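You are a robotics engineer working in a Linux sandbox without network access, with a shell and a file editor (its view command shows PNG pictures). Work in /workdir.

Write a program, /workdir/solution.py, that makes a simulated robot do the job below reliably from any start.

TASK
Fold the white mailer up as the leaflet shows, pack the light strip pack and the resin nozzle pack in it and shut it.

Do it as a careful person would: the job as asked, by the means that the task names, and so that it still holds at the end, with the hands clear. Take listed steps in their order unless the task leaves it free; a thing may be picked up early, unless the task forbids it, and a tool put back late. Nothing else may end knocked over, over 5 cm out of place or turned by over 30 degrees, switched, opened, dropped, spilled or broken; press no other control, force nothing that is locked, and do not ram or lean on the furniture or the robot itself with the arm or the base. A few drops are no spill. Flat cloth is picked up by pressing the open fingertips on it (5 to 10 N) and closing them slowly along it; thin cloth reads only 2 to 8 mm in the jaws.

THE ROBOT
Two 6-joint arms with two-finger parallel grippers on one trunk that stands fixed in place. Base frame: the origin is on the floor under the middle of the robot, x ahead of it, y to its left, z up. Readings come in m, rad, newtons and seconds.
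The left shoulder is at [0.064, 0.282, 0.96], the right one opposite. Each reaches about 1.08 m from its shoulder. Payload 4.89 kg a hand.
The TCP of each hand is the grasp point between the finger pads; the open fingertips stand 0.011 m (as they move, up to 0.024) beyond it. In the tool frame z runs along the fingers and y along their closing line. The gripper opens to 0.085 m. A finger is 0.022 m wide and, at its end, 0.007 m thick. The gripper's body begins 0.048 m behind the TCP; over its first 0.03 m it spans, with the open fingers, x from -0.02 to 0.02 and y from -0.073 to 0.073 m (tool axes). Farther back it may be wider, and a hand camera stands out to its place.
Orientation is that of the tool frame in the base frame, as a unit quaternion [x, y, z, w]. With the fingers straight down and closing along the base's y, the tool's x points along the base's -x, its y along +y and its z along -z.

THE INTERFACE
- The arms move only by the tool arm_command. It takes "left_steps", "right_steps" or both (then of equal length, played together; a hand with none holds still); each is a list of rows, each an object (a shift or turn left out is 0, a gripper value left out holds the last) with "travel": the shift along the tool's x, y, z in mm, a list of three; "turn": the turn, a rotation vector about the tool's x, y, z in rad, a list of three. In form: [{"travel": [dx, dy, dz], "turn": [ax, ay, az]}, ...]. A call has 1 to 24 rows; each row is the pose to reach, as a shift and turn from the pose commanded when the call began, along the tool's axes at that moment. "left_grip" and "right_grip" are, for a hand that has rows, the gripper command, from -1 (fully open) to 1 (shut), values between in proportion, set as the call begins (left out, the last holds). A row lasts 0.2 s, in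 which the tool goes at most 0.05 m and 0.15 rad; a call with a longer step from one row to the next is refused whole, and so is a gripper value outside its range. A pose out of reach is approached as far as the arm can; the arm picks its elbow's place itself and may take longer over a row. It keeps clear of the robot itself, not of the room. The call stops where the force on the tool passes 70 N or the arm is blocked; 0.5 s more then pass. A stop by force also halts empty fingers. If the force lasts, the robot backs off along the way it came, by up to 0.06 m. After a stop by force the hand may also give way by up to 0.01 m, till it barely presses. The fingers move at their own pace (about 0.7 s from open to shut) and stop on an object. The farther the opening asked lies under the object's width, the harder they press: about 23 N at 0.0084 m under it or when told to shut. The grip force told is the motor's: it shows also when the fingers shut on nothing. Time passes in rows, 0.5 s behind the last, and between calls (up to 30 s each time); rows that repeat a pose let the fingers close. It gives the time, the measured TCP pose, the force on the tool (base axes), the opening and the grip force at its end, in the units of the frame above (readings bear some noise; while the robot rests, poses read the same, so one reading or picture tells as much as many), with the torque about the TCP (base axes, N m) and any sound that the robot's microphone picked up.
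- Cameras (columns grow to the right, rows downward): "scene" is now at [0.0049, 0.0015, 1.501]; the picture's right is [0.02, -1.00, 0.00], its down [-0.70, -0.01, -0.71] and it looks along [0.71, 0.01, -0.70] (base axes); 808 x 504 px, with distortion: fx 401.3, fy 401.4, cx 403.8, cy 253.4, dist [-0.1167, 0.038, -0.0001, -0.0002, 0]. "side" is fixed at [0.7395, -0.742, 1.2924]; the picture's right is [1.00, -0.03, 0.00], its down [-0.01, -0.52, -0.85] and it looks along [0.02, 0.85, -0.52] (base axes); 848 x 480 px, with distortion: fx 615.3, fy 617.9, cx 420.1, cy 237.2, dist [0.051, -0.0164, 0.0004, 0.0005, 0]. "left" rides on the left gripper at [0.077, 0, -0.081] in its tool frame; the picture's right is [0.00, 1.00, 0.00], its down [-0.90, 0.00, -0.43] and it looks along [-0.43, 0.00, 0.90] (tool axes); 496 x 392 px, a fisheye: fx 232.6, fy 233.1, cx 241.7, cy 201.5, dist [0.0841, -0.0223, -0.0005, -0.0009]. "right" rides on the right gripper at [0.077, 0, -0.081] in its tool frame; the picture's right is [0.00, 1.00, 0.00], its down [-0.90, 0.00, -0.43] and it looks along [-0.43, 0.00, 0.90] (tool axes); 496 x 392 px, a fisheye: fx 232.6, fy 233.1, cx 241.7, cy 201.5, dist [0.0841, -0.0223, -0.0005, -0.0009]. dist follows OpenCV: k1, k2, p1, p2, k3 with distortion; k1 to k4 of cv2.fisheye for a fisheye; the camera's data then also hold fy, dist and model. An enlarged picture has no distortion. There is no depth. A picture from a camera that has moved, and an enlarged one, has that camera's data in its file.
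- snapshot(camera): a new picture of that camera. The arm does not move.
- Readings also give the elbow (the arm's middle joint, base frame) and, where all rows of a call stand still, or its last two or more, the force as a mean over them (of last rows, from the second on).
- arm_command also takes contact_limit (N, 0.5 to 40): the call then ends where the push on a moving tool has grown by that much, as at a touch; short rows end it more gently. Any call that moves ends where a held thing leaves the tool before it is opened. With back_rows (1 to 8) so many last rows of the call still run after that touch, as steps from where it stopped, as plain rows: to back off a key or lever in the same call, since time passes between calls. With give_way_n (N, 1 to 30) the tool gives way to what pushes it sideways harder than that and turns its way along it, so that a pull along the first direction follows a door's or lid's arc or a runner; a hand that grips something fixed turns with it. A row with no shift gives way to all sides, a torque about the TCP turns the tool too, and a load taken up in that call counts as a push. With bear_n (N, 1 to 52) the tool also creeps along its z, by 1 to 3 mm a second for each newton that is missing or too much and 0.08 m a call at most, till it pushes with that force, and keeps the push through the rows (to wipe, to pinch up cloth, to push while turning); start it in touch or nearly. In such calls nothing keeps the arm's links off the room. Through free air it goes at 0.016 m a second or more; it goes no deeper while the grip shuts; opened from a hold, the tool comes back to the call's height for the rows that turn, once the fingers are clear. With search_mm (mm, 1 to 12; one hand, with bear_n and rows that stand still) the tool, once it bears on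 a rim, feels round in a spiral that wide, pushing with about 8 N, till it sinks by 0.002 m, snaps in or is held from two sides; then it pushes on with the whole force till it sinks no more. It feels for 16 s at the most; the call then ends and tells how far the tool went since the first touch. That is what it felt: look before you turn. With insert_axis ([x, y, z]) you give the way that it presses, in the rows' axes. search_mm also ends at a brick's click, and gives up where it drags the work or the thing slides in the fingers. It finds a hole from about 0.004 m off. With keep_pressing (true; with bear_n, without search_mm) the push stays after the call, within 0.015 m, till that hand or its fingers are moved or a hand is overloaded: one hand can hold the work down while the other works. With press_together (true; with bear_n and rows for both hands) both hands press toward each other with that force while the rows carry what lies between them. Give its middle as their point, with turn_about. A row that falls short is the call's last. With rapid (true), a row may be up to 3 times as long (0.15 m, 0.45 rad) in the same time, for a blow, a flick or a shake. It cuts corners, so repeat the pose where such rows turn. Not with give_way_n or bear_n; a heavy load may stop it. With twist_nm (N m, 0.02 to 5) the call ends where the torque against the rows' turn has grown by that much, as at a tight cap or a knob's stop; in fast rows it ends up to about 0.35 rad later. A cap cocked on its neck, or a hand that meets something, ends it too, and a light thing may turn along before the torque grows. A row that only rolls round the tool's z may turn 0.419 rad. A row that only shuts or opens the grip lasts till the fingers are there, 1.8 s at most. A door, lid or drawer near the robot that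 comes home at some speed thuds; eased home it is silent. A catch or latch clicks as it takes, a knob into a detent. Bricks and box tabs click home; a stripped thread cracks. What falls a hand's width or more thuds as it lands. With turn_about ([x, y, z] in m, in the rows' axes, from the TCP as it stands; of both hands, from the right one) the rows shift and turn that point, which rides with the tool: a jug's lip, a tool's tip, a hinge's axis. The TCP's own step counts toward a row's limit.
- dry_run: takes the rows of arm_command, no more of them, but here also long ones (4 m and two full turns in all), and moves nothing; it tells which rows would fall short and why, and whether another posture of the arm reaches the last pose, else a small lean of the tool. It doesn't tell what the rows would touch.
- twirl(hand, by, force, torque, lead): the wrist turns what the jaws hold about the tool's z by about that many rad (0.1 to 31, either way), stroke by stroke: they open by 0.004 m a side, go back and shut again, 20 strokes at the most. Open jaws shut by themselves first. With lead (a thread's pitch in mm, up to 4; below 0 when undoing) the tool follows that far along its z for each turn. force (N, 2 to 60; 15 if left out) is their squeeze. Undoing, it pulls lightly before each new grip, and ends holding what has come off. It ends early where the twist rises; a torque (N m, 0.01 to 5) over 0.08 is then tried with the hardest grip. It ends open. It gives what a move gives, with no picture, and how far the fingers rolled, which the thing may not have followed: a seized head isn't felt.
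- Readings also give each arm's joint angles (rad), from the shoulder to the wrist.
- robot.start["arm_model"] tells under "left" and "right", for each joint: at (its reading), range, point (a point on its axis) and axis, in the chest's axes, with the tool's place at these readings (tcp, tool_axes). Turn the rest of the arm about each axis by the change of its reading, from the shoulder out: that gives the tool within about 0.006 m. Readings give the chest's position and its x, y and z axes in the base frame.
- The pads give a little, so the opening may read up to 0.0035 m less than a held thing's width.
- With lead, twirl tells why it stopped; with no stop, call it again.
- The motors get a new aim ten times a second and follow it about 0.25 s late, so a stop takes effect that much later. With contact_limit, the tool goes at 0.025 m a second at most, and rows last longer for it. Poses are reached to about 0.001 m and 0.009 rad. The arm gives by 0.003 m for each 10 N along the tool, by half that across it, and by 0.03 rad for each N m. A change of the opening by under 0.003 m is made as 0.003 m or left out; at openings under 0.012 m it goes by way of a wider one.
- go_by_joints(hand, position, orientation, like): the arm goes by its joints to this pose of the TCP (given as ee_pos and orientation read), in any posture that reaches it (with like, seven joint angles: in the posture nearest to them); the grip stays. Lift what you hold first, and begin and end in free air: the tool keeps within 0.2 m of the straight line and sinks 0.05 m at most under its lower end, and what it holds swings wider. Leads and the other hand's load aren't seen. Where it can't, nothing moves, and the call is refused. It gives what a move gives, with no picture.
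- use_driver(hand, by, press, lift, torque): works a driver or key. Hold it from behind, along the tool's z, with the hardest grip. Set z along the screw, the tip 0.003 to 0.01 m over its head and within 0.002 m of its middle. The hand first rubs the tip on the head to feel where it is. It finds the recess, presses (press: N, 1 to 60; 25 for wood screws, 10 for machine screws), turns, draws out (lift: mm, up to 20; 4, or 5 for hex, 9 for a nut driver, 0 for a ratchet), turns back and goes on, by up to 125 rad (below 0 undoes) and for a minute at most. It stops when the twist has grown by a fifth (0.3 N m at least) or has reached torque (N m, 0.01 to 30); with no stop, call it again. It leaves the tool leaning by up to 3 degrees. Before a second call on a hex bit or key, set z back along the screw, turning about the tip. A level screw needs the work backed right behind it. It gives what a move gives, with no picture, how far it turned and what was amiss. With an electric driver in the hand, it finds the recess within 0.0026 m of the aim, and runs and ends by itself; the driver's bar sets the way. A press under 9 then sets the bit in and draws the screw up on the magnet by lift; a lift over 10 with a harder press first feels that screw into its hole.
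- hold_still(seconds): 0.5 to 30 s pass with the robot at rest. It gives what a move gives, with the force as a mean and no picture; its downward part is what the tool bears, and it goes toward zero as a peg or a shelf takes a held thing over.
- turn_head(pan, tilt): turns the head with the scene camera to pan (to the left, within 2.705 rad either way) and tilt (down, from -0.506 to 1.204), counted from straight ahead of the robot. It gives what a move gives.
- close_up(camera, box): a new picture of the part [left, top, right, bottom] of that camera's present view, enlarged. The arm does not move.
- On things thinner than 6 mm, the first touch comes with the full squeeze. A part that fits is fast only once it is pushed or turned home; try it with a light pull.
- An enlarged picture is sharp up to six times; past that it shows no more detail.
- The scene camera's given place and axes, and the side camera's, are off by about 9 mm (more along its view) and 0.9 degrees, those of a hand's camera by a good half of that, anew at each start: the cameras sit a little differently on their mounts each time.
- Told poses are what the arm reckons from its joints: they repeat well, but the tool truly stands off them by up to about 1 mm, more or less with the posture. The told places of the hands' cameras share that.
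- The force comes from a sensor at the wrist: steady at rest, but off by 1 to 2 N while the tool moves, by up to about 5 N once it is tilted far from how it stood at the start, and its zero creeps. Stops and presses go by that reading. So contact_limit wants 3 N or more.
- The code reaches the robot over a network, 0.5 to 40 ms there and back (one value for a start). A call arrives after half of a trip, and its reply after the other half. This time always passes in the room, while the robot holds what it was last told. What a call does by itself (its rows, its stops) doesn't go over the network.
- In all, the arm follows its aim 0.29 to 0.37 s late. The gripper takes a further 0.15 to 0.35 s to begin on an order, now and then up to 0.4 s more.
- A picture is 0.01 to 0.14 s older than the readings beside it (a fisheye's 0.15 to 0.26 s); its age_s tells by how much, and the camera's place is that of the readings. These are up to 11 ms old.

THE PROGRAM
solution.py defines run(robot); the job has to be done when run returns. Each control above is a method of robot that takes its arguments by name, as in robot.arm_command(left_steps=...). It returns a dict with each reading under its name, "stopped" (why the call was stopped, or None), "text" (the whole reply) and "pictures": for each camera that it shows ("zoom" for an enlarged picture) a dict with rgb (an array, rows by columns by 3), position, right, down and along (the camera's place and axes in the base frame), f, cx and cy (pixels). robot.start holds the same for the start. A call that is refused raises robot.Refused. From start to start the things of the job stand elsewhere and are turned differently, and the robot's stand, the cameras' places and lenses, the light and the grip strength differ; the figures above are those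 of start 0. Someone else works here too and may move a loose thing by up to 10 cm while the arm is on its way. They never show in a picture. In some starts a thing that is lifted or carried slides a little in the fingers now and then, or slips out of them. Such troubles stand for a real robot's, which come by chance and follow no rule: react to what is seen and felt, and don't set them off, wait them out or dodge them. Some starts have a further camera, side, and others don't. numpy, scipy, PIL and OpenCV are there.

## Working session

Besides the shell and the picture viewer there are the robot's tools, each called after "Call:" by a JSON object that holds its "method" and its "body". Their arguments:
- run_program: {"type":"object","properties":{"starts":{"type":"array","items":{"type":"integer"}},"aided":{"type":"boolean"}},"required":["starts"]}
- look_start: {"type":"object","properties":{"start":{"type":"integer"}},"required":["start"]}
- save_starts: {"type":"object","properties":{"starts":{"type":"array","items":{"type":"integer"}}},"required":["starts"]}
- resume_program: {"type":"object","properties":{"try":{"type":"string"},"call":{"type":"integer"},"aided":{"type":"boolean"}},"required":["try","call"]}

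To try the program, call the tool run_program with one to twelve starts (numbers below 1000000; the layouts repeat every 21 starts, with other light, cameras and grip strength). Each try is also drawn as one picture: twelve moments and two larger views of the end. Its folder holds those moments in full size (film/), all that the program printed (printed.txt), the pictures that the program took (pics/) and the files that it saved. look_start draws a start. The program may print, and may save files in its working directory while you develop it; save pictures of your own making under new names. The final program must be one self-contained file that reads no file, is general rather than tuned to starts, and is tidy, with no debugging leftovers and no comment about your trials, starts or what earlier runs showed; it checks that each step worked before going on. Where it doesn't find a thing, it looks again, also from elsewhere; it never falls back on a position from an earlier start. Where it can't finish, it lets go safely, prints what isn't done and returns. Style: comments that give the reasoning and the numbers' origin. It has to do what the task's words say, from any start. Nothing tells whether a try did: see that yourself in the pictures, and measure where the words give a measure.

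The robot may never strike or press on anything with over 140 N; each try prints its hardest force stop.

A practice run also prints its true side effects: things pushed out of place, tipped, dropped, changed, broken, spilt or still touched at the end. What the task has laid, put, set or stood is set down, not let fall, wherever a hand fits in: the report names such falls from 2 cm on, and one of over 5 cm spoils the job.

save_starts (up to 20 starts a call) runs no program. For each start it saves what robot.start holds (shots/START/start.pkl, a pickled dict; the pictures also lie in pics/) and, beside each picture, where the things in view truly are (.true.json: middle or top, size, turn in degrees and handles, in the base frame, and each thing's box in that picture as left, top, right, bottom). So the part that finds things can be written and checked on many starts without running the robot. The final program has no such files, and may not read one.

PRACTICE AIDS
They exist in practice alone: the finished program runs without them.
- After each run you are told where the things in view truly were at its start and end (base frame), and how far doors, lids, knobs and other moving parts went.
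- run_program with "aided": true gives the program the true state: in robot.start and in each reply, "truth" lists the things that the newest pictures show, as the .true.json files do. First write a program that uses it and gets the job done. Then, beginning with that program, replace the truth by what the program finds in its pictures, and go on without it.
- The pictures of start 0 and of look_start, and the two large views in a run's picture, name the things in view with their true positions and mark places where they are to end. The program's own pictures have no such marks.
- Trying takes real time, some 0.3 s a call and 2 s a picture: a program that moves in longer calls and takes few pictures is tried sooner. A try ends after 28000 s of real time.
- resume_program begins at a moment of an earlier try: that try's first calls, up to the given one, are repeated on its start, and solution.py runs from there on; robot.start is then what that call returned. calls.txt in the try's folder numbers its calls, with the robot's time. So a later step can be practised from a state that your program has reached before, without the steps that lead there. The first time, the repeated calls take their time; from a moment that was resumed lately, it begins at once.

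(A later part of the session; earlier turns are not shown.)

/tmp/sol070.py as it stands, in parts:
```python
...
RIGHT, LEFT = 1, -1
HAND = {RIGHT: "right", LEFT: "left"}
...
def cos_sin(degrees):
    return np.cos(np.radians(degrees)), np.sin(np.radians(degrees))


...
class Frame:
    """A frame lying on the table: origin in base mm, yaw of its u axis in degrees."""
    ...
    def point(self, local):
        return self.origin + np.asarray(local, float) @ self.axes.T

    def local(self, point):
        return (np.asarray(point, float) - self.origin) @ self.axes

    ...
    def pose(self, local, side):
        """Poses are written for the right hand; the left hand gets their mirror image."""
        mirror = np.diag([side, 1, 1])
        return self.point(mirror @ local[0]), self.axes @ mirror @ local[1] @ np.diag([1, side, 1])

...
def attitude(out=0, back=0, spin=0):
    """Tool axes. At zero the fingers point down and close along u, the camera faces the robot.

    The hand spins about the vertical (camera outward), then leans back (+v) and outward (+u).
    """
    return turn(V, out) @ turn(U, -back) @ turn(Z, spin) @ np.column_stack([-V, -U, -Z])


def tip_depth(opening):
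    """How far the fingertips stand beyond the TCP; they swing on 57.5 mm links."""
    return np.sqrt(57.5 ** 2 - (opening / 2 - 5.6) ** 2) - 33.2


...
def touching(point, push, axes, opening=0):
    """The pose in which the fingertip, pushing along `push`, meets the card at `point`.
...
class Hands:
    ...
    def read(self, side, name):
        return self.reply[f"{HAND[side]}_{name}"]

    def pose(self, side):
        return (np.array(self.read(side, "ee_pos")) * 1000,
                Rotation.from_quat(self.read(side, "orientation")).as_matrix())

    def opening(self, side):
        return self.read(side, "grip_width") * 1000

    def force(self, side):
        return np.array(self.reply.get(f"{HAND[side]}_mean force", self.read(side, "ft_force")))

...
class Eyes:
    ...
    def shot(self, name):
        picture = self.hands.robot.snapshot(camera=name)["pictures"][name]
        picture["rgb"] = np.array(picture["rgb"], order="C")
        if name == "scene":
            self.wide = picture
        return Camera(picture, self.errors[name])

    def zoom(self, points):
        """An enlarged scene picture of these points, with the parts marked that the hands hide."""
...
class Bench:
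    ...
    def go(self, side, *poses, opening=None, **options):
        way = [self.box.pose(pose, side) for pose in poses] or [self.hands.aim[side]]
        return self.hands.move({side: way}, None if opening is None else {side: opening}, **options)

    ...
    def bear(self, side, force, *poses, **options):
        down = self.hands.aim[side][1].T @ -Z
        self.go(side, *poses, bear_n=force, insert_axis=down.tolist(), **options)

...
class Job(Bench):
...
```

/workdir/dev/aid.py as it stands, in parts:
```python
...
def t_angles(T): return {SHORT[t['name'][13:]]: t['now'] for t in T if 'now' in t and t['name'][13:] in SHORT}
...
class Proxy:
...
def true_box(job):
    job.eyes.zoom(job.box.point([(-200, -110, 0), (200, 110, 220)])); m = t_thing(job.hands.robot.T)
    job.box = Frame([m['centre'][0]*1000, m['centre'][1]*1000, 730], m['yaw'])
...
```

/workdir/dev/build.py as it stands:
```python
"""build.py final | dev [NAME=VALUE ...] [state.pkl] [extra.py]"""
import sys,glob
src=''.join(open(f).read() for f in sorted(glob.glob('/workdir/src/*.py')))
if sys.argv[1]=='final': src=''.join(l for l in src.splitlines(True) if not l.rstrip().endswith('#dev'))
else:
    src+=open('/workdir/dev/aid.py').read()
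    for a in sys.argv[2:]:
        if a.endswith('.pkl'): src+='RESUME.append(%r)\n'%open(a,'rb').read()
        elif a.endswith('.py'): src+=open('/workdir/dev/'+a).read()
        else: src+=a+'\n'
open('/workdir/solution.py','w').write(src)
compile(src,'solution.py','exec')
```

```bash
cd /workdir && cat dev/plan.py; cat /tmp/t5.py; cat dev/fake.py
```

```text
exec(open('/workdir/dev/fake.py').read())
def arm_points(side, p, R):
    """analytic, usual posture. p (...,3), R (...,3,3) in the robot's frame."""
    B = np.array([60, -420 * side, 960.]); z = R[..., 2]
    W2 = p - 242 * z; d = W2 - B; rho = np.hypot(d[..., 0], d[..., 1])
    pan = np.arctan2(d[..., 1], d[..., 0]) - side * np.arcsin(np.minimum(127 / rho, 1))
    r = np.stack([np.cos(pan), np.sin(pan), 0 * pan], -1); n = np.stack([-np.sin(pan), np.cos(pan), 0 * pan], -1)
    a5 = np.cross(z, n); s5 = np.linalg.norm(a5, axis=-1, keepdims=True); a5 = a5 / s5
    W1i = W2 - 100 * a5; W1 = W1i - 127 * side * n
    a, h = ((W1 - B) * r).sum(-1), (W1 - B)[..., 2]; D = np.hypot(a, h)
    el = np.arctan2(h, a) + np.arccos(np.clip((423.5 ** 2 + D ** 2 - 392 ** 2) / (2 * 423.5 * D), -1, 1))
    E = B + 423.5 * (np.cos(el)[..., None] * r + np.sin(el)[..., None] * Z)
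    x = R[..., 0]; q7 = np.degrees(np.arctan2((np.cross(-a5, x) * z).sum(-1), (-a5 * x).sum(-1)))
    ax = side * n
    caps = [(B + 138 * ax, E + 138 * ax, 56), (E - 55 * ax, E + 200 * ax, 60), (E, W1, 42), (W1 - 45 * ax, W1i, 42), (W1i + 0.5 * (W1i - W2), W2, 42), (W2 - 50 * z, p - 90 * z, 42)]
    t = np.linspace(0, 1, 6)[:, None]
    X = np.concatenate([u[..., None, :] + (v - u)[..., None, :] * t for u, v, _ in caps], -2)
    return dict(D=D, rho=rho, q7=q7, s5=s5[..., 0], X=X, el=np.degrees(el))
RAD = np.repeat([56, 60, 42, 42, 42, 42], 6); NAME = np.repeat(['upper', 'elbow', 'fore', 'w1', 'w2', 'w3'], 6)
def local_rec(rec):
    """poses in the box frame; a hand that has not moved in this part is left out"""
    used = set(); P = {s: [] for s in HAND}
    for r in rec:
        used |= set(r[5])
        for s in HAND:
            p = r[3].local(r[1][s][0]); ok = s in used and np.hypot(p[0], p[1]) < 300 and p[2] < 290
            P[s].append((p, r[3].axes.T @ r[1][s][1], ok))
    return {s: tuple(np.array(c) for c in zip(*P[s])) for s in HAND}
def margins(L, place, yaw, f, m, every=3, head=False):
    F = Frame([*place[:2], 730], -90 + place[2]); W = turn(Z, yaw); out = {}; A = {}
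    for s in HAND:
        p, R, ok = (c[::every] for c in L[s])
        if not ok.any(): continue
        a = arm_points(s, F.point(p) @ W.T, W @ F.axes @ R); A[s] = a, ok; h = HAND[s][0]
        out[h + '-far'] = 812 - a['D'][ok].max(); out[h + '-near'] = min(a['D'][ok].min() - 135, a['rho'][ok].min() - 140)
        out[h + '-roll'] = 3 * (172 - np.abs(a['q7'][ok]).max()); out[h + '-sing'] = 300 * (a['s5'][ok].min() - 0.15)
        X = a['X'][ok] @ W
        for k, d in room_dist(X, f, m).items(): out[h + '-' + k] = (d - RAD).min() - (0 if k == 'table' else 15)
    if len(A) == 2:
        ok = A[RIGHT][1] & A[LEFT][1]
        if ok.any(): out['arms'] = (np.linalg.norm(A[RIGHT][0]['X'][ok][:, :, None] - A[LEFT][0]['X'][ok][:, None], axis=-1) - RAD[:, None] - RAD).min()
    return out
def worst(o, n=3): return ' '.join(f'{k}={v:.0f}' for k, v in sorted(o.items(), key=lambda kv: kv[1])[:n])
_margins = margins
def margins(L, place, yaw, f, m, every=3):
    out = _margins(L, place, yaw, f, m, every); F = Frame([*place[:2], 730], -90 + place[2]); W = turn(Z, yaw)
    for s in HAND:
        p, R, ok = (c[::every] for c in L[s])
        if not ok.any(): continue
        X = arm_points(s, F.point(p[ok]) @ W.T, W @ F.axes @ R[ok])['X']; h = HAND[s][0]
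        out[h + '-plate'] = (box_dist(X[:, 12:], (-300, -580, 750), (200, 580, 797)) - RAD[12:]).min() - 10
        own = np.concatenate([X[:, :5], np.broadcast_to(np.array([60, -420 * s, 960.]), X[:, :1].shape), (X[:, :1] + [60, -420 * s, 960.]) / 2, np.broadcast_to(np.array([60, -420 * s, 860.]), X[:, :1].shape)], 1)
        out[h + '-self'] = (np.linalg.norm(X[:, 18:, None] - own[:, None], axis=-1) - 42 - 62).min() - 10
    return out
def cross(L): return {-s: v for s, v in L.items()}
def support(place, pts, f, m):
    P = Frame([*place[:2], 730], -90 + place[2]).point([(u, v, 0) for u, v in pts])
    return min(P[:, 0].min() - f, P[:, 1].min() - (m - 680))
def overhang(place, pt, f):
    return f - Frame([*place[:2], 730], -90 + place[2]).point((*pt, 0))[0]
exec(open('/workdir/dev/plan.py').read())
f, m = 640, 337
def room_dist(X, f, m):
    r = m - 680
    return {'counter': np.maximum(X[..., 1] - (r - 186), X[..., 2] - 865), 'bottle': np.maximum(X[..., 1] - (r - 270), X[..., 2] - 1060),
            'leaflet': np.maximum(f + 466 + 0.3 * (X[..., 2] - 730) - X[..., 0], X[..., 2] - 1030)}
def pack(poses, side):
    M = np.diag([side, 1., 1]); return np.array([M @ p for p, R in poses]), np.array([M @ R @ np.diag([1., side, 1]) for p, R in poses]), np.ones(len(poses), bool)
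def front(a):
    c, s = cos_sin(a); return touching(np.array([35, -54 - 45 * c, 1.4 + 45 * s]), s * V + c * Z, attitude(out=30, back=np.interp(a, (30, 130), (-35, -15))))
def back(a, u=50):
    c, s = cos_sin(a); radius = np.interp(a, (45, 85, 130), (180, 145, 70))
    return touching(np.array([u, 54 + radius * c, 1.4 + radius * s]), -s * V + c * Z, attitude(out=np.interp(a, (110, 145), (58, 35)), back=np.interp(a, (30, 70, 100), (-10, 22, 10))))
def rais(a, o=(30, 30), b=(-35, -35)):
    c, s = cos_sin(a)
    return touching(np.array([88.2 + 90 * c, np.interp(a, (20, 60), (-38, -25)), 1.4 + 90 * s]), -s * U + c * Z, attitude(out=np.interp(a, (20, 93), o), back=np.interp(a, (50, 93), b)))
def roll(a):
    outer, roll = min(a, 90), max(a - 90, 0); place = np.array([88.2, 10, 1.4])
    for length, slope in ((58.9, outer), (7, outer + roll / 2), (np.interp(roll, (0, 90, 120, 135), (36, 30, 35, 44)), outer + roll)):
        c, s = cos_sin(slope); place = place + length * np.array([c, 0, s])
    return touching(place, -s * U + c * Z, attitude(out=np.interp(a, (40, 90, 135, 180, 210, 225), (58, 50, 40, 25, 15, 8)), back=-38), 40)
def ear(end, a):
    c, s = cos_sin(a); radius = np.interp(a, (70, 110), (42, 36))
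    axes = attitude(out=np.interp(a, (0, 90, 140), (15, 25, 20)), back=np.interp(a, (0, 90, 140), (-15, -5, 5))) if end < 0 else attitude(out=np.interp(a, (40, 90, 140), (45, 32, 20)), back=np.interp(a, (0, 40, 90, 140), (12, 8, -7, -17)))
    return touching(np.array([84.8 + radius * c, end * (54 - radius * s), 12]), -s * U - end * c * V, axes)
def wing(a):
    c, s = cos_sin(a); return touching(np.array([77.1 + 36 * c, 54 - 36 * s, 118]), -s * U - c * V, turn(Z, np.interp(a, (0, 90, 150), (15, -15, -45))) @ attitude(out=65))
H = lambda u, v, z, ax, w: ([tips_at((u, v, z), ax, w), tips_at((u, v, z + 60), ax, w)], (u + (w / 2 if abs(ax[0, 1]) > .7 else 0), v))
FLAP = [H(182, 12, 3, attitude(out=5, spin=90), 50), H(182, 12, 3, attitude(out=28, spin=90), 50), H(178, -5, 3, attitude(back=-25), 40)]
BASEH = [H(46, -3, 3, attitude(out=11, spin=90), 24), H(25, -3, 3, attitude(out=25, spin=90), 24), H(25, 22, 3, attitude(back=-25), 40), H(88, -3, 62, attitude(out=32, spin=90), 70)]
TUCK = [H(20, 54, 183, attitude(back=-5, spin=90), 0), H(40, 54, 183, attitude(out=25, back=-5, spin=90), 0)]
under = lambda u, v, **k: [touching(np.array([u, v - 20, -24]), Z, attitude(**{'out': 30, 'back': -35, **k}))]
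def run(name, side, work, holds, edge=False, pressed=(), ys=range(-280, 110, 15)):
    places = [(f + 22, y, 0) for y in ys] if edge else [(x, y, w) for x in (f + 22, f + 45, f + 70, f + 100) for y in range(-280, 100, 30) for w in range(-75, 1, 15)]
    for i, (hp, pt) in enumerate(holds):
        L = {side: pack([p for p in work for _ in hp], side), -side: pack(hp * len(work), -side)}
        pts = [(-side * pt[0], pt[1]), (0, 0)] + [(side * u, v) for u, v in pressed]
        res = sorted(((min(o.values()), pl, worst(o)) for pl in places if support(pl, pts, f, m) >= 10 for o in [margins(L, pl, 45, f, m, 1)]), reverse=True)
        if res[0][0] > -40: print('%-18s' % name, i, *res[0][1:], ' n>10:', sum(r[0] > 10 for r in res), [r[1][1] for r in res if r[0] > 0] if edge else '')
run('front', RIGHT, under(35, -113) + [front(a) for a in (0, 60, 100, 146)], [H(32, 25, 3, attitude(), 60), H(40, 90, 3, attitude(out=10, spin=90), 24)], True)
run('back', LEFT, [back(16, 120)] + [back(a) for a in (16, 45, 70, 100, 145)], FLAP, True)
for s in HAND:
    run('ears ' + HAND[s], s, [ear(e, a) for e in (1, -1) for a in (-48, 0, 90, 150)], FLAP)
    for o, b in (((30, 30), (-35, -35)), ((0, 25), (-35, -25)), ((-10, 20), (-35, -25))):
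        run('raise %s %d' % (HAND[s], o[0]), s, under(178, -50, out=o[0]) + [rais(a, o, b) for a in (0, 30, 60, 93)], BASEH, True)
    run('lock ' + HAND[s], s, [roll(a) for a in (40, 90, 135, 180, 225)] + [tips_at((84.7, 18, 8), attitude(back=-38), 12)], BASEH[:2] + BASEH[3:], pressed=[(85, -5), (-85, 0)])
    run('wing ' + HAND[s], s, [wing(a) for a in (-40, 0, 90, 150)], TUCK)
"""Kinematic stand-in: plays the job's moves with ideal folds; gives poses for clearance and reach checks."""
import sys, pickle, re
sys.path.insert(0, '/workdir/dev')
import numpy as np, geo
src = ''.join(open(f'/workdir/src/{n}.py').read() for n in ('a_core', 'b_vision', 'c_bench', 'd_job'))
src = '\n'.join(l for l in src.split('\n') if not l.endswith('#dev'))
exec(compile(src, 'job', 'exec'))
START = pickle.load(open('/workdir/shots/0/start.pkl', 'rb'))
MODEL = START['arm_model']
def fk(side, q):
    m = MODEL[HAND[side]]; o, A, P, AX = np.array([0, 0, 960.]), np.eye(3), [], []
    for a, at, p, ax in zip(q, m['at'], m['point'], m['axis']):
        p = np.array(p) * 1000; P.append(o + A @ p); AX.append(A @ ax)
        S = turn(ax, np.degrees(a - at)); o, A = o + A @ (p - S @ p), A @ S
    return o + A @ (np.array(m['tcp']) * 1000), A @ np.array(m['tool_axes']).T, np.array(P), np.array(AX)
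def ik(side, pose, q):
    lo, hi = np.array(MODEL[HAND[side]]['range']).T
    for _ in range(30):
        p, R, P, AX = fk(side, q)
        e = np.r_[pose[0] - p, 300 * rotvec(pose[1] @ R.T)]
        if np.linalg.norm(e) < 0.3: break
        J = np.vstack([np.cross(AX, p - P).T, 300 * AX.T])
        d = np.linalg.solve(J.T @ J + 100 * np.eye(7), J.T @ e)
        q = np.clip(q + d * min(1, 0.3 / np.abs(d).max()), lo, hi)
    return q, np.linalg.norm(e)
def links(side, q):
    """capsules (a, b, r, name) of the arm"""
    p, R, P, AX = fk(side, q); ax = AX[1] * side   # toward the inside
    w2 = P[6] - 100 * R[:, 2]
    return [(P[1], P[3] + 138 * ax, 58, 'upper'), (P[3] - 55 * ax, P[3] + 200 * ax, 60, 'elbow'), (P[3], P[4], 42, 'fore'), (P[4] - 45 * ax, P[5], 42, 'w1'),
            (P[5] + 0.5 * (P[5] - w2), w2, 42, 'w2'), (w2 - 50 * R[:, 2], P[6], 42, 'w3')]
class FakeHands(Hands):
    def __init__(s, job):
        s.job = job; s.clicks = 0; s.carrying = False; s.rec = []; s.w = {RIGHT: 85, LEFT: 85}; s.at = {}
        s.reply = {'time_s': 0}
    def pose(s, side): return s.at[side]
    def opening(s, side): return max(s.w[side], 2)
    def force(s, side): return np.zeros(3)
    def read(s, side, name): return 4
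    def wait(s, t): pass
    def call(s, rows, openings, options):
        import traceback
        tag = '/'.join([f.name for f in traceback.extract_stack() if f.filename == 'job' and f.name not in ('move', 'go', 'fold')][:3])
        s.w.update(openings)
        for i in range(len(next(iter(rows.values())))):
            for side in rows: s.at[side] = s.aim[side] = rows[side][i]
            if not s.rec or any(np.linalg.norm(s.rec[-1][1][k][0] - s.at[k][0]) + 100 * np.abs(s.rec[-1][1][k][1] - s.at[k][1]).max() > 0.5 for k in HAND) or s.rec[-1][2] != s.w:
                s.rec.append((tag, dict(s.at), dict(s.w), s.job.box, dict(s.job.folds), list(rows)))
class Fake(Job):
    def __init__(s, table):
        s.hands = FakeHands(s); s.folds = dict.fromkeys(list(PANELS)[1:], 0.0); s.unsure = set(); s.clicks_before = {}; s.table = table; s.inside = []
    def look(s, *a): pass
    def check_place(s, *a, **k): pass
    def press(s, side, force, depth=18):
        p, R = s.here(side); tip = (p + R @ [0, 0, tip_depth(s.hands.w[side])])[2]
        s.go(side, s.here(side, (0, 0, -min(depth, tip - (4 if tip < 40 else 62)))))
    def square_walls(s, side):
        super().square_walls(side); s.hands.clicks += 2
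    def clamp(s, side):
        s.hands.w[side] = 9
        if s.locked(-side): s.hands.clicks += 2
    def lid_is_down(s): return True
    def packed(s, name): return name in s.inside
    def pack_under_hand(s, *a): return s.pack
    def find_pack(s, name): return s.pack
    def set_down(s):
        super().set_down(); s.inside.append(PACKS[len(s.inside)])
def clouds(r, side):
    C, N = geo.grip_cloud(r[2][side]); p, R = r[1][side]
    return p + C @ R.T, N
def box_dist(X, lo, hi):
    d = np.maximum(np.array(lo) - X, X - np.array(hi))
    return np.linalg.norm(np.maximum(d, 0), axis=-1) + np.minimum(d.max(-1), 0)
def room_dist(X, f, m):
    return {'counter': box_dist(X, (-2000, -3000, 0), (f + 130, m - 866, 865)), 'table': box_dist(X, (f, m - 680, 690), (f + 700, m + 900, 730)),
            'bottle': box_dist(X, (f - 263, m - 1020, 865), (f - 197, m - 954, 1060)), 'polish': box_dist(X, (f + 60, m + 330, 730), (f + 330, m + 600, 805)),
            'leaflet': box_dist(X, (f + 480, m - 470, 730), (f + 700, m + 600, 1030))}
def solve(side, pose, q=None):
    if q is not None:
        q2, e = ik(side, pose, q)
        return q2, e
    q = np.array(MODEL[HAND[side]]['at']); a = fk(side, q)[:2]
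    for t in np.linspace(0, 1, 15): q, e = ik(side, between(a, pose, t), q)
    return q, e
def check(rec, yaw, f, m, every=2):
    """per tag: worst reach miss, room clearance, arm-arm clearance. yaw: the room's turn in the robot's frame"""
    W = turn(Z, yaw); q = {s: None for s in HAND}; out = {}; last = {}; caps = {}
    for r in rec[::every]:
        o = out.setdefault(r[0], {'miss': (0,), 'room': (1e9,), 'arms': (1e9,), 'j': []})
        for s in HAND:
            if s in last and np.allclose(last[s][0], r[1][s][0]) and np.allclose(last[s][1], r[1][s][1]): continue
            last[s] = r[1][s]
            q[s], e = solve(s, (W @ r[1][s][0], W @ r[1][s][1]), q[s])
            o['miss'] = max(o['miss'], (round(float(e)), HAND[s][0], round(float(np.degrees(q[s][3]))), round(float(np.degrees(q[s][6])))))
            o['j'].append((s, q[s]))
            L = links(s, q[s]); X = np.vstack([np.linspace(a, b, 10) for a, b, _, _ in L]) @ W; R = np.repeat([l[2] for l in L], 10); N = np.repeat([l[3] for l in L], 10)
            caps[s] = X, R, N
            for k, d in room_dist(X, f, m).items():
                i = (d - R).argmin(); o['room'] = min(o['room'], (round(float((d - R)[i])), HAND[s][0], k, str(N[i])))
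        (A, RA, NA), (B, RB, NB) = caps[RIGHT], caps[LEFT]
        D = np.linalg.norm(A[:, None] - B, axis=2) - RA[:, None] - RB; i, j = np.unravel_index(D.argmin(), D.shape)
        o['arms'] = min(o['arms'], (round(float(D[i, j])), str(NA[i]), str(NB[j])))
    return out
def report(out, room=40, arms=25):
    for k, o in out.items():
        el = [np.degrees(q[3]) for s, q in o['j']] or [90]
        t = [f"MISS {o['miss']}" * (o['miss'][0] > 1), f"room {o['room']}" * (o['room'][0] < room), f"arms {o['arms']}" * (o['arms'][0] < arms), f'elbow {min(el):.0f}' * int(min(el) < 25), f'elbow {max(el):.0f}' * int(max(el) > 150)]
        if any(t): print('  ', k, ' '.join(x for x in t if x))
```

```bash
cd /workdir && cat > dev/x9.py <<'E'
def run(robot):
    p = Proxy(robot); job = Job(p); H = job.hands
    job.box = Frame([612, -50, 730], -90); job.eyes.shot('scene'); true_box(job); print(job.box.origin, job.box.yaw)
    def show(tag):
        print(tag, *[(job.box.local(H.pose(s)[0] + H.pose(s)[1] @ [0, 0, tip_depth(H.opening(s))]).round(1), (job.box.axes.T @ H.force(s)).round(1), np.round(H.read(s, 'ft_torque'), 2).tolist()) for s in HAND], H.opening(RIGHT), H.reply['stopped'] if 'stopped' in H.reply else '')
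    show('start'); print(t_angles(p.T))
    for c in ('right', 'left', 'side'):
        try: p.snapshot(camera=c)
        except Exception as e: print(e)
    def push(angle):
        c, s = cos_sin(angle)
        return touching(np.array([35, -54 - 45 * c, 1.4 + 45 * s]), s * V + c * Z, attitude(out=30, back=np.interp(angle, (30, 130), (-35, -15))))
    H.aim[LEFT] = job.box.pose(push(130), LEFT)
    for a in range(132, 160, 2):
        try: job.go(LEFT, push(a), step=3, still=1)
        except Trouble as e: print(e); show(a); print(H.reply['text']); break
        show(a)
    job.eyes.zoom(job.box.point([(-150, -110, 0), (150, 110, 120)])); print(t_angles(p.T))
    for c in ('right', 'left'): p.snapshot(camera=c)
E
python3 dev/build.py dev x9.py
```

```text
(no output)
```

Call:
{"method": "resume_program", "body": {"try": "070_start208", "call": 85, "aided": true}}

```text
start 208: the program ran to its end; ended at 168 s after 22 calls; force stops 0; side effects: mailer is still touched; mailer front is still touched; picture: runs/071_start208/film.png
truly, at the start (base frame, m): white mailer middle [0.713, -0.119, 0.731], turned -95.0 degrees; light strip pack middle [0.823, -0.401, 0.738], turned -132.0 degrees; white mailer inside top [0.717, -0.119, 0.733], turned -95.0 degrees; resin nozzle pack middle [0.955, -0.394, 0.738], turned -32.0 degrees; white mailer left front ear middle [0.641, -0.003, 0.731], turned to -0.0 degrees (shut 90.0, open 0.0); white mailer left inner wall middle [0.729, 0.064, 0.731], turned to 0.0 degrees (shut 90.0, open 0.0); white mailer left wall top middle [0.727, 0.032, 0.731], turned to 0.0 degrees (shut 90.0, open 0.0); white mailer left outer wall middle [0.724, -0.001, 0.731], turned to -0.0 degrees (shut 90.0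, open 0.0); white mailer front wall middle [0.631, -0.111, 0.731], turned to 0.0 degrees (shut 90.0, open 0.0); white mailer left back ear middle [0.805, -0.018, 0.731], turned to 0.0 degrees (shut 90.0, open 0.0); white mailer back wall middle [0.797, -0.126, 0.731], turned to -0.0 degrees (shut 90.0, open 0.0); white mailer right inner wall middle [0.697, -0.301, 0.731], turned to 0.0 degrees (shut 90.0, open 0.0); white mailer right front ear middle [0.622, -0.22, 0.731], turned to -0.0 degrees (shut 90.0, open 0.0); white mailer left lid wing middle [0.887, -0.035, 0.731], turned to 0.0 degrees (shut 90.0, open 0.0); white mailer right wall top middle [0.7, -0.269, 0.731], turned to 0.0 degrees (shut 90.0, open 0.0); white mailer right outer wall middle [0.703, -0.236, 0.731], turned to -0.0 degrees (shut 90.0, open 0.0)
truly, at the end (base frame, m): white mailer middle [0.615, -0.06, 0.731], turned -92.0 degrees; light strip pack middle [0.823, -0.401, 0.738], turned -132.0 degrees; white mailer inside top [0.619, -0.06, 0.733], turned -92.0 degrees; resin nozzle pack middle [0.955, -0.394, 0.738], turned -32.0 degrees; white mailer front wall middle [0.586, -0.059, 0.747], turned to 148.4 degrees (shut 90.0, open 0.0); white mailer back wall middle [0.694, -0.063, 0.747], turned to 30.7 degrees (shut 90.0, open 0.0); white mailer left front ear middle [0.582, 0.046, 0.757], turned to -32.6 degrees (shut 90.0, open 0.0); white mailer right outer wall middle [0.61, -0.178, 0.732], turned to 0.1 degrees (shut 90.0, open 0.0); white mailer left outer wall middle [0.619, 0.058, 0.732], turned to 0.1 degrees (shut 90.0, open 0.0); white mailer right back ear middle [0.689, -0.172, 0.746], turned to 0.1 degrees (shut 90.0, open 0.0); white mailer right front ear middle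 [0.574, -0.164, 0.757], turned to -32.6 degrees (shut 90.0, open 0.0); white mailer left wall top middle [0.62, 0.091, 0.732], turned to 0.0 degrees (shut 90.0, open 0.0); white mailer right wall top middle [0.609, -0.211, 0.732], turned to 0.0 degrees (shut 90.0, open 0.0); white mailer left back ear middle [0.697, 0.045, 0.746], turned to 0.1 degrees (shut 90.0, open 0.0); white mailer lid middle [0.764, -0.066, 0.789], turned to 0.3 degrees (shut 90.0, open 0.0); white mailer right lid wing middle [0.761, -0.164, 0.789], turned to 0.0 degrees (shut 90.0, open 0.0)
truly, parts that move: white mailer left front ear turns from 90 (shut) to 0 (open) degrees: -0 at the start, -32.6 to -0 on the way, -32.6 at the end; white mailer left inner wall turns from 90 (shut) to 0 (open) degrees: 0 at the start, 0 to 0 on the way, -0 at the end; white mailer left wall top turns from 90 (shut) to 0 (open) degrees: 0 at the start, 0 to 0 on the way, 0 at the end; white mailer left outer wall turns from 90 (shut) to 0 (open) degrees: -0 at the start, -0 to 1.2 on the way, 0.1 at the end; white mailer front wall turns from 90 (shut) to 0 (open) degrees: 0 at the start, 0 to 148.4 on the way, 148.4 at the end; white mailer left back ear turns from 90 (shut) to 0 (open) degrees: 0 at the start, 0 to 0.1 on the way, 0.1 at the end; white mailer back wall turns from 90 (shut) to 0 (open) degrees: -0 at the start, -0 to 71.6 on the way, 30.7 at the end; white mailer right inner wall turns from 90 (shut) to 0 (open) degrees: 0 at the start, 0 to 0 on the way, 0 at the end
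rray([ 1.5, -2.3,  2.6]), [0.23, 0.08, -0.01]) 61.199999999999996 None
136 (array([30.3, 23.3,  2.8]), array([ 0.4, -3.8, 26.8]), [-0.26, -0.11, -0.19]) (array([-28.6, -35.2,  35.1]), array([ 0.7, -1. ,  4.9]), [0.24, 0.04, 0.01]) 61.199999999999996 None
138 (array([30.3, 23.3,  2.8]), array([ 0.7, -3.7, 27.3]), [-0.23, -0.1, -0.18]) (array([-28.5, -33.9,  34. ]), array([ 0.9, -0.8,  4.6]), [0.22, 0.02, 0.01]) 61.199999999999996 None
140 (array([30.3, 23.4,  2.8]), array([ 0.8, -3.5, 27.3]), [-0.22, -0.1, -0.18]) (array([-28.5, -33.1,  33.2]), array([ 0.9, -1.6,  5.8]), [0.22, 0.02, 0.01]) 61.199999999999996 None
142 (array([30.3, 23.4,  2.8]), array([ 0.7, -3.5, 26.8]), [-0.22, -0.11, -0.17]) (array([-28.7, -32.2,  32.1]), array([ 0.9, -2.6,  6.3]), [0.24, 0.01, 0.03]) 61.199999999999996 None
144 (array([30.3, 23.4,  2.8]), array([ 0.4, -3.6, 27.1]), [-0.26, -0.16, -0.17]) (array([-28.6, -31.3,  31.3]), array([ 0. , -3.3,  6.9]), [0.2, 0.0, 0.01]) 61.199999999999996 None
146 (array([30.3, 23.4,  2.8]), array([ 0.5, -3.5, 26.9]), [-0.25, -0.14, -0.16]) (array([-28.7, -30.4,  30.2]), array([-0.2, -3.8,  7.7]), [0.24, 0.06, 0.0]) 61.199999999999996 None
148 (array([30.3, 23.4,  2.8]), array([ 0.6, -3.3, 27.2]), [-0.25, -0.14, -0.17]) (array([-28.4, -29.5,  29.1]), array([-0.3, -4.7,  7.7]), [0.26, 0.06, 0.01]) 61.199999999999996 None
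150 (array([30.3, 23.5,  2.8]), array([ 0.8, -3.3, 26.3]), [-0.22, -0.17, -0.16]) (array([-28.7, -28.8,  28.5]), array([-1.4, -6.9,  7.6]), [0.26, 0.15, -0.01]) 61.199999999999996 None
152 (array([30.3, 23.5,  2.8]), array([ 0.4, -2.7, 26.5]), [-0.27, -0.12, -0.16]) (array([-28.4, -27.9,  27.6]), array([-1.7, -7.8,  8.1]), [0.26, 0.18, -0.03]) 61.199999999999996 None
154 (array([30.3, 23.6,  2.8]), array([ 0.7, -2.6, 26.5]), [-0.23, -0.16, -0.17]) (array([-28.4, -26.9,  26.4]), array([-2.1, -8.7,  8.6]), [0.25, 0.17, -0.03]) 61.199999999999996 None
156 (array([30.4, 23.8,  2.7]), array([ 0.6, -2. , 26.1]), [-0.25, -0.16, -0.23]) (array([-28.8, -26.1,  25.3]), array([ -0.8, -10.2,  10. ]), [0.22, 0.18, -0.06]) 61.199999999999996 None
158 (array([30.3, 24.1,  2.8]), array([ 1.4, -1.6, 27.9]), [-0.26, -0.16, -0.26]) (array([-28.6, -25.4,  24.6]), array([ -0.5, -10.2,  10.2]), [0.21, 0.2, -0.08]) 61.6 None
{'front': 148.3, 'back': 30.7, 'left front ear': -32.4, 'right wall': 0.1, 'left wall': 0.1, 'right back ear': 0.1, 'right front ear': -32.4, 'left top': 0.0, 'right top': 0.0, 'left back ear': 0.1, 'lid': 0.3, 'right wing': 0.0}
```

```bash
cd /workdir && head -5 runs/071_start208/printed.txt | cut -c1-400; cat > dev/x9.py <<'E'
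def run(robot):
    p = Proxy(robot); job = Job(p); H = job.hands
    print('\n'.join(l[:300] for l in robot.start['text'].split('\n') if not l.startswith('truth')))
    job.box = Frame([612, -50, 730], -90); job.eyes.shot('scene'); true_box(job); print(job.box.origin, job.box.yaw)
    def show(tag):
        print(tag, *[(job.box.local(H.pose(s)[0] + H.pose(s)[1] @ [0, 0, tip_depth(H.opening(s))]).round(1), (job.box.axes.T @ H.force(s)).round(1), np.round(H.read(s, 'ft_torque'), 2).tolist()) for s in HAND], H.opening(RIGHT), H.reply['stopped'] if 'stopped' in H.reply else '')
    show('start'); print(t_angles(p.T))
    for c in ('right', 'left'): p.snapshot(camera=c)
E
python3 dev/build.py dev x9.py
```

```text
[614. -60. 730.] -92.0
start (array([30.3, 23.3,  2.8]), array([ 0.7, -4.1, 27.2]), [-0.22, -0.15, -0.2]) (array([-29.2, -38.8,  37.2]), array([ 0.8, -3.6,  1.9]), [0.28, 0.07, 0.02]) 61.199999999999996 None
{'front': 126.4, 'back': 30.7, 'left front ear': 0.0, 'right wall': 0.6, 'right back ear': 0.1, 'right front ear': 0.0, 'left wall': 0.5, 'right top': 0.0, 'left top': 0.0, 'lid': 0.3, 'left back ear': 0.1, 'right wing': 0.0}
132 (array([30.3, 23.3,  2.8]), array([ 0.4, -4.3, 27.2]), [-0.28, -0.17, -0.19]) (array([-28.6, -37.5,  36.9]), array([ 0.5, -3.3,  2.1]), [0.28, 0.12, 0.01]) 61.199999999999996 None
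134 (array([30.3, 23.3,  2.8]), array([ 1. , -4.1, 27.5]), [-0.2, -0.13, -0.18]) (array([-28.5, -35.9,  35.9]), array([ 1.5, -2.3,  2.6]), [0.23, 0.08, -0.01]) 61.199999999999996 None
```

Call:
{"method": "resume_program", "body": {"try": "070_start208", "call": 86, "aided": true}}

```text
start 208: the program ran to its end; ended at 155 s after 4 calls; force stops 1, the hardest at 70 N; side effects: mailer is still touched; mailer front is still touched; picture: runs/072_start208/film.png
truly, at the start (base frame, m): white mailer middle [0.713, -0.119, 0.731], turned -95.0 degrees; light strip pack middle [0.823, -0.401, 0.738], turned -132.0 degrees; white mailer inside top [0.717, -0.119, 0.733], turned -95.0 degrees; resin nozzle pack middle [0.955, -0.394, 0.738], turned -32.0 degrees; white mailer left front ear middle [0.641, -0.003, 0.731], turned to -0.0 degrees (shut 90.0, open 0.0); white mailer left inner wall middle [0.729, 0.064, 0.731], turned to 0.0 degrees (shut 90.0, open 0.0); white mailer left wall top middle [0.727, 0.032, 0.731], turned to 0.0 degrees (shut 90.0, open 0.0); white mailer left outer wall middle [0.724, -0.001, 0.731], turned to -0.0 degrees (shut 90.0, open 0.0); white mailer front wall middle [0.631, -0.111, 0.731], turned to 0.0 degrees (shut 90.0, open 0.0); white mailer left back ear middle [0.805, -0.018, 0.731], turned to 0.0 degrees (shut 90.0, open 0.0); white mailer back wall middle [0.797, -0.126, 0.731], turned to -0.0 degrees (shut 90.0, open 0.0); white mailer right inner wall middle [0.697, -0.301, 0.731], turned to 0.0 degrees (shut 90.0, open 0.0); white mailer right front ear middle [0.622, -0.22, 0.731], turned to -0.0 degrees (shut 90.0, open 0.0); white mailer left lid wing middle [0.887, -0.035, 0.731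], turned to 0.0 degrees (shut 90.0, open 0.0); white mailer right wall top middle [0.7, -0.269, 0.731], turned to 0.0 degrees (shut 90.0, open 0.0); white mailer right outer wall middle [0.703, -0.236, 0.731], turned to -0.0 degrees (shut 90.0, open 0.0)
truly, at the end (base frame, m): white mailer middle [0.615, -0.06, 0.731], turned -93.0 degrees; light strip pack middle [0.823, -0.401, 0.738], turned -132.0 degrees; white mailer inside top [0.619, -0.06, 0.733], turned -93.0 degrees; resin nozzle pack middle [0.955, -0.394, 0.738], turned -32.0 degrees; white mailer front wall middle [0.583, -0.059, 0.751], turned to 137.6 degrees (shut 90.0, open 0.0); white mailer back wall middle [0.695, -0.064, 0.747], turned to 30.6 degrees (shut 90.0, open 0.0); white mailer left front ear middle [0.585, 0.05, 0.753], turned to -8.0 degrees (shut 90.0, open 0.0); white mailer right outer wall middle [0.61, -0.178, 0.732], turned to 0.6 degrees (shut 90.0, open 0.0); white mailer right back ear middle [0.689, -0.172, 0.746], turned to 0.1 degrees (shut 90.0, open 0.0); white mailer right front ear middle [0.575, -0.167, 0.753], turned to -8.0 degrees (shut 90.0, open 0.0); white mailer left outer wall middle [0.621, 0.058, 0.732], turned to 0.1 degrees (shut 90.0, open 0.0); white mailer right wall top middle [0.609, -0.211, 0.732], turned to -0.0 degrees (shut 90.0, open 0.0); white mailer left wall top middle [0.622, 0.091, 0.732], turned to 0.0 degrees (shut 90.0, open 0.0); white mailer lid middle [0.765, -0.067, 0.789], turned to 0.3 degrees (shut 90.0, open 0.0); white mailer left back ear middle [0.698, 0.045, 0.746], turned to 0.1 degrees (shut 90.0, open 0.0); white mailer right lid wing middle [0.761, -0.165, 0.789], turned to 0.0 degrees (shut 90.0, open 0.0)
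truly, parts that move: white mailer left front ear turns from 90 (shut) to 0 (open) degrees: -0 at the start, -8.4 to -0 on the way, -8 at the end; white mailer left inner wall turns from 90 (shut) to 0 (open) degrees: 0 at the start, 0 to 0 on the way, 0 at the end; white mailer left wall top turns from 90 (shut) to 0 (open) degrees: 0 at the start, 0 to 0 on the way, 0 at the end; white mailer left outer wall turns from 90 (shut) to 0 (open) degrees: -0 at the start, -0 to 0.5 on the way, 0.1 at the end; white mailer front wall turns from 90 (shut) to 0 (open) degrees: 0 at the start, 0 to 137.7 on the way, 137.6 at the end; white mailer left back ear turns from 90 (shut) to 0 (open) degrees: 0 at the start, 0 to 0.1 on the way, 0.1 at the end; white mailer back wall turns from 90 (shut) to 0 (open) degrees: -0 at the start, -0 to 30.7 on the way, 30.6 at the end; white mailer right inner wall turns from 90 (shut) to 0 (open) degrees: 0 at the start, 0 to 0 on the way, 0 at the end
time_s: 154.6
left_ee_pos: [0.5793, -0.0179, 0.7817]
left_orientation: [-0.022, 0.957, -0.26, 0.124]
left_ft_force: [-2.7, -0.6, 3.5]
left_mean force: [-9.83, 1.85, 9.4]
left_ft_torque: [0.21, 0.09, -0.03]
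left_grip_width: 0.0
left_grip_force: 34.6
left_joint angles: [0.365, 0.693, 0.0, 1.967, 3.114, 1.19, 0.501]
left_elbow: [0.3112, 0.3159, 1.2871]
right_ee_pos: [0.638, -0.0913, 0.7523]
right_orientation: [0.023, 0.999, -0.001, -0.026]
right_ft_force: [0.7, -0.4, 5.0]
right_mean force: [-6.49, -0.57, 38.78]
right_ft_torque: [-0.05, 0.05, -0.05]
right_grip_width: 0.059
right_grip_force: 1.1
right_joint angles: [0.309, 0.735, 0.0, 1.618, 2.3, 1.557, 0.353]
right_elbow: [0.3302, -0.327, 1.2752]
left joints allow a turn about the tool's z of: [3.491, -2.443]
chest position: [-0.0004, 0.0001, 0.96]
chest axes: [[1.0, 0.0, 0.0003], [0.0, 1.0, 0.0], [-0.0003, 0.0, 1.0]]
head pan, tilt: [-0.286, 0.75]
stops so far: 1, the hardest at 70 N
stopped in row 8 (right hand): the force on the tool passed its limit at 70 N (the readings are from after the stop); the commanded pose is now the measured one
[615. -60. 730.] -93.0
start (array([30.1, 23.6,  3.2]), array([ 0.9, -6.5, 38.8]), [-0.05, 0.05, -0.05]) (array([-28.7, -31.3,  31.7]), array([-1.3, -9.9,  9.4]), [0.21, 0.09, -0.03]) 59.0 stopped in row 8 (right hand): the force on the tool passed its limit at 70 N (the readings are from after the stop); the commanded pose is now the measured one
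{'front': 137.7, 'back': 30.6, 'left front ear': -8.2, 'right wall': 0.6, 'right back ear': 0.1, 'right front ear': -8.2, 'left wall': 0.1, 'right top': -0.0, 'left top': 0.0, 'lid': 0.3, 'left back ear': 0.1, 'right wing': 0.0}
```

```bash
cd /workdir && cat > dev/x9.py <<'E'
def run(robot):
    p = Proxy(robot); job = Job(p); H = job.hands
    job.box = Frame([614, -60, 730], -92)
    def show(tag):
        print(tag, *[(job.box.local(H.pose(s)[0] + H.pose(s)[1] @ [0, 0, tip_depth(H.opening(s))]).round(1).tolist(), (job.box.axes.T @ H.force(s)).round(1).tolist()) for s in HAND], round(H.opening(RIGHT), 1))
    def push(angle):
        c, s = cos_sin(angle)
        return touching(np.array([35, -54 - 45 * c, 1.4 + 45 * s]), s * V + c * Z, attitude(out=30, back=np.interp(angle, (30, 130), (-35, -15))))
    H.aim[LEFT] = job.box.pose(push(130), LEFT)
    for step in STEPS:
        try: job.go(LEFT, *map(push, np.linspace(130, TOP, 4)[1:]), step=step, still=3); show('ok %s' % step)
        except Trouble as e:
            print(step, str(e)[:50]); show('stop'); job.bear(RIGHT, 28, still=8, keep_pressing=True)
        job.go(LEFT, *map(push, np.linspace(TOP, 130, 3)[1:]), step=3, still=1)
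E
python3 dev/build.py dev 'TOP=152' 'STEPS=[3,3,3,3,1,1,1,3,3]' x9.py
```

```text
(no output)
```

Call:
{"method": "resume_program", "body": {"try": "070_start208", "call": 85}}

```text
start 208: the program ran to its end; ended at 201 s after 18 calls; force stops 0; side effects: mailer is still touched; mailer front is still touched; picture: runs/073_start208/film.png
truly, at the start (base frame, m): white mailer middle [0.713, -0.119, 0.731], turned -95.0 degrees; light strip pack middle [0.823, -0.401, 0.738], turned -132.0 degrees; white mailer inside top [0.717, -0.119, 0.733], turned -95.0 degrees; resin nozzle pack middle [0.955, -0.394, 0.738], turned -32.0 degrees; white mailer left front ear middle [0.641, -0.003, 0.731], turned to -0.0 degrees (shut 90.0, open 0.0); white mailer left inner wall middle [0.729, 0.064, 0.731], turned to 0.0 degrees (shut 90.0, open 0.0); white mailer left wall top middle [0.727, 0.032, 0.731], turned to 0.0 degrees (shut 90.0, open 0.0); white mailer left outer wall middle [0.724, -0.001, 0.731], turned to -0.0 degrees (shut 90.0, open 0.0); white mailer front wall middle [0.631, -0.111, 0.731], turned to 0.0 degrees (shut 90.0, open 0.0); white mailer left back ear middle [0.805, -0.018, 0.731], turned to 0.0 degrees (shut 90.0, open 0.0); white mailer back wall middle [0.797, -0.126, 0.731], turned to -0.0 degrees (shut 90.0, open 0.0); white mailer right inner wall middle [0.697, -0.301, 0.731], turned to 0.0 degrees (shut 90.0, open 0.0); white mailer right front ear middle [0.622, -0.22, 0.731], turned to -0.0 degrees (shut 90.0, open 0.0); white mailer left lid wing middle [0.887, -0.035, 0.731], turned to 0.0 degrees (shut 90.0, open 0.0); white mailer right wall top middle [0.7, -0.269, 0.731], turned to 0.0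 degrees (shut 90.0, open 0.0); white mailer right outer wall middle [0.703, -0.236, 0.731], turned to -0.0 degrees (shut 90.0, open 0.0)
truly, at the end (base frame, m): white mailer middle [0.615, -0.06, 0.731], turned -92.0 degrees; light strip pack middle [0.823, -0.401, 0.738], turned -132.0 degrees; white mailer inside top [0.619, -0.06, 0.733], turned -92.0 degrees; resin nozzle pack middle [0.955, -0.394, 0.738], turned -32.0 degrees; white mailer front wall middle [0.579, -0.059, 0.755], turned to 125.8 degrees (shut 90.0, open 0.0); white mailer back wall middle [0.695, -0.063, 0.747], turned to 30.6 degrees (shut 90.0, open 0.0); white mailer left front ear middle [0.579, 0.05, 0.757], turned to -9.2 degrees (shut 90.0, open 0.0); white mailer right outer wall middle [0.611, -0.178, 0.732], turned to 0.8 degrees (shut 90.0, open 0.0); white mailer right back ear middle [0.689, -0.172, 0.746], turned to 0.1 degrees (shut 90.0, open 0.0); white mailer right front ear middle [0.571, -0.167, 0.757], turned to -9.2 degrees (shut 90.0, open 0.0); white mailer left outer wall middle [0.62, 0.058, 0.732], turned to 0.1 degrees (shut 90.0, open 0.0); white mailer right wall top middle [0.61, -0.211, 0.732], turned to -0.0 degrees (shut 90.0, open 0.0); white mailer left wall top middle [0.621, 0.091, 0.732], turned to -0.0 degrees (shut 90.0, open 0.0); white mailer lid middle [0.765, -0.066, 0.789], turned to 0.3 degrees (shut 90.0, open 0.0); white mailer right lid wing middle [0.762, -0.164, 0.789], turned to 0.0 degrees (shut 90.0, open 0.0); white mailer left back ear middle [0.698, 0.045, 0.746], turned to 0.1 degrees (shut 90.0, open 0.0)
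truly, parts that move: white mailer left front ear turns from 90 (shut) to 0 (open) degrees: -0 at the start, -21.8 to -0 on the way, -9.2 at the end; white mailer left inner wall turns from 90 (shut) to 0 (open) degrees: 0 at the start, 0 to 0 on the way, 0 at the end; white mailer left wall top turns from 90 (shut) to 0 (open) degrees: 0 at the start, 0 to 0 on the way, -0 at the end; white mailer left outer wall turns from 90 (shut) to 0 (open) degrees: -0 at the start, -0 to 0.5 on the way, 0.1 at the end; white mailer front wall turns from 90 (shut) to 0 (open) degrees: 0 at the start, 0 to 144.3 on the way, 125.8 at the end; white mailer left back ear turns from 90 (shut) to 0 (open) degrees: 0 at the start, 0 to 0.1 on the way, 0.1 at the end; white mailer back wall turns from 90 (shut) to 0 (open) degrees: -0 at the start, -0 to 30.7 on the way, 30.6 at the end; white mailer right inner wall turns from 90 (shut) to 0 (open) degrees: 0 at the start, 0 to 0 on the way, 0 at the end
ok 3 ([30.3, 23.8, 2.7], [0.6, -2.1, 26.4]) ([-28.6, -27.7, 28.0], [-1.9, -10.0, 8.1]) 61.2
ok 3 ([30.3, 24.0, 2.9], [0.9, -2.0, 27.6]) ([-28.9, -28.6, 26.2], [-0.1, -9.6, 9.0]) 61.6
ok 3 ([30.3, 24.1, 2.9], [1.2, -1.8, 28.2]) ([-28.7, -28.5, 26.3], [-2.0, -9.6, 7.6]) 61.6
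ok 3 ([30.3, 24.2, 2.9], [1.2, -1.7, 28.2]) ([-28.6, -28.6, 26.2], [-0.5, -8.5, 8.5]) 61.6
ok 1 ([30.3, 24.3, 2.9], [1.2, -1.4, 28.2]) ([-28.6, -28.4, 26.3], [-2.3, -9.1, 6.8]) 61.6
ok 1 ([30.3, 24.4, 2.9], [1.2, -1.1, 28.2]) ([-28.4, -28.4, 26.7], [-2.3, -8.6, 7.5]) 61.6
ok 1 ([30.3, 24.5, 2.9], [1.2, -0.9, 28.0]) ([-28.5, -28.3, 26.5], [-1.7, -9.0, 6.5]) 61.6
ok 3 ([30.3, 24.5, 2.9], [1.1, -0.7, 28.0]) ([-29.0, -28.2, 26.0], [-0.5, -8.4, 7.8]) 61.6
ok 3 ([30.0, 24.7, 2.8], [1.1, -0.6, 28.0]) ([-28.7, -28.3, 25.9], [0.0, -8.6, 7.4]) 61.6
```

```bash
cd /workdir && cat > dev/x9.py <<'E'
def run(robot):
    p = Proxy(robot); job = Job(p); H = job.hands
    job.box = Frame([614, -60, 730], -92)
    def show(tag):
        print(tag, *[(job.box.local(H.pose(s)[0] + H.pose(s)[1] @ [0, 0, tip_depth(H.opening(s))]).round(1).tolist(), (job.box.axes.T @ H.force(s)).round(1).tolist()) for s in HAND], round(H.opening(RIGHT), 1))
    def push(angle):
        c, s = cos_sin(angle)
        return touching(np.array([35, -54 - 45 * c, 1.4 + 45 * s]), s * V + c * Z, attitude(out=30, back=np.interp(angle, (30, 130), (-35, -15))))
    H.aim[LEFT] = job.box.pose(push(130), LEFT)
    for TOP in TOPS:
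        try: job.go(LEFT, *map(push, np.linspace(130, TOP, 4)[1:]), step=3, still=8); show('ok %s' % TOP)
        except Trouble as e:
            print(TOP, str(e)[:50]); show('stop'); job.bear(RIGHT, 28, still=8, keep_pressing=True)
        job.go(LEFT, *map(push, np.linspace(TOP, 130, 3)[1:]), step=3, still=1)
E
python3 dev/build.py dev 'TOPS=[140,142,143,144,145,146,147,148,149,150]' x9.py
```

```text
(no output)
```

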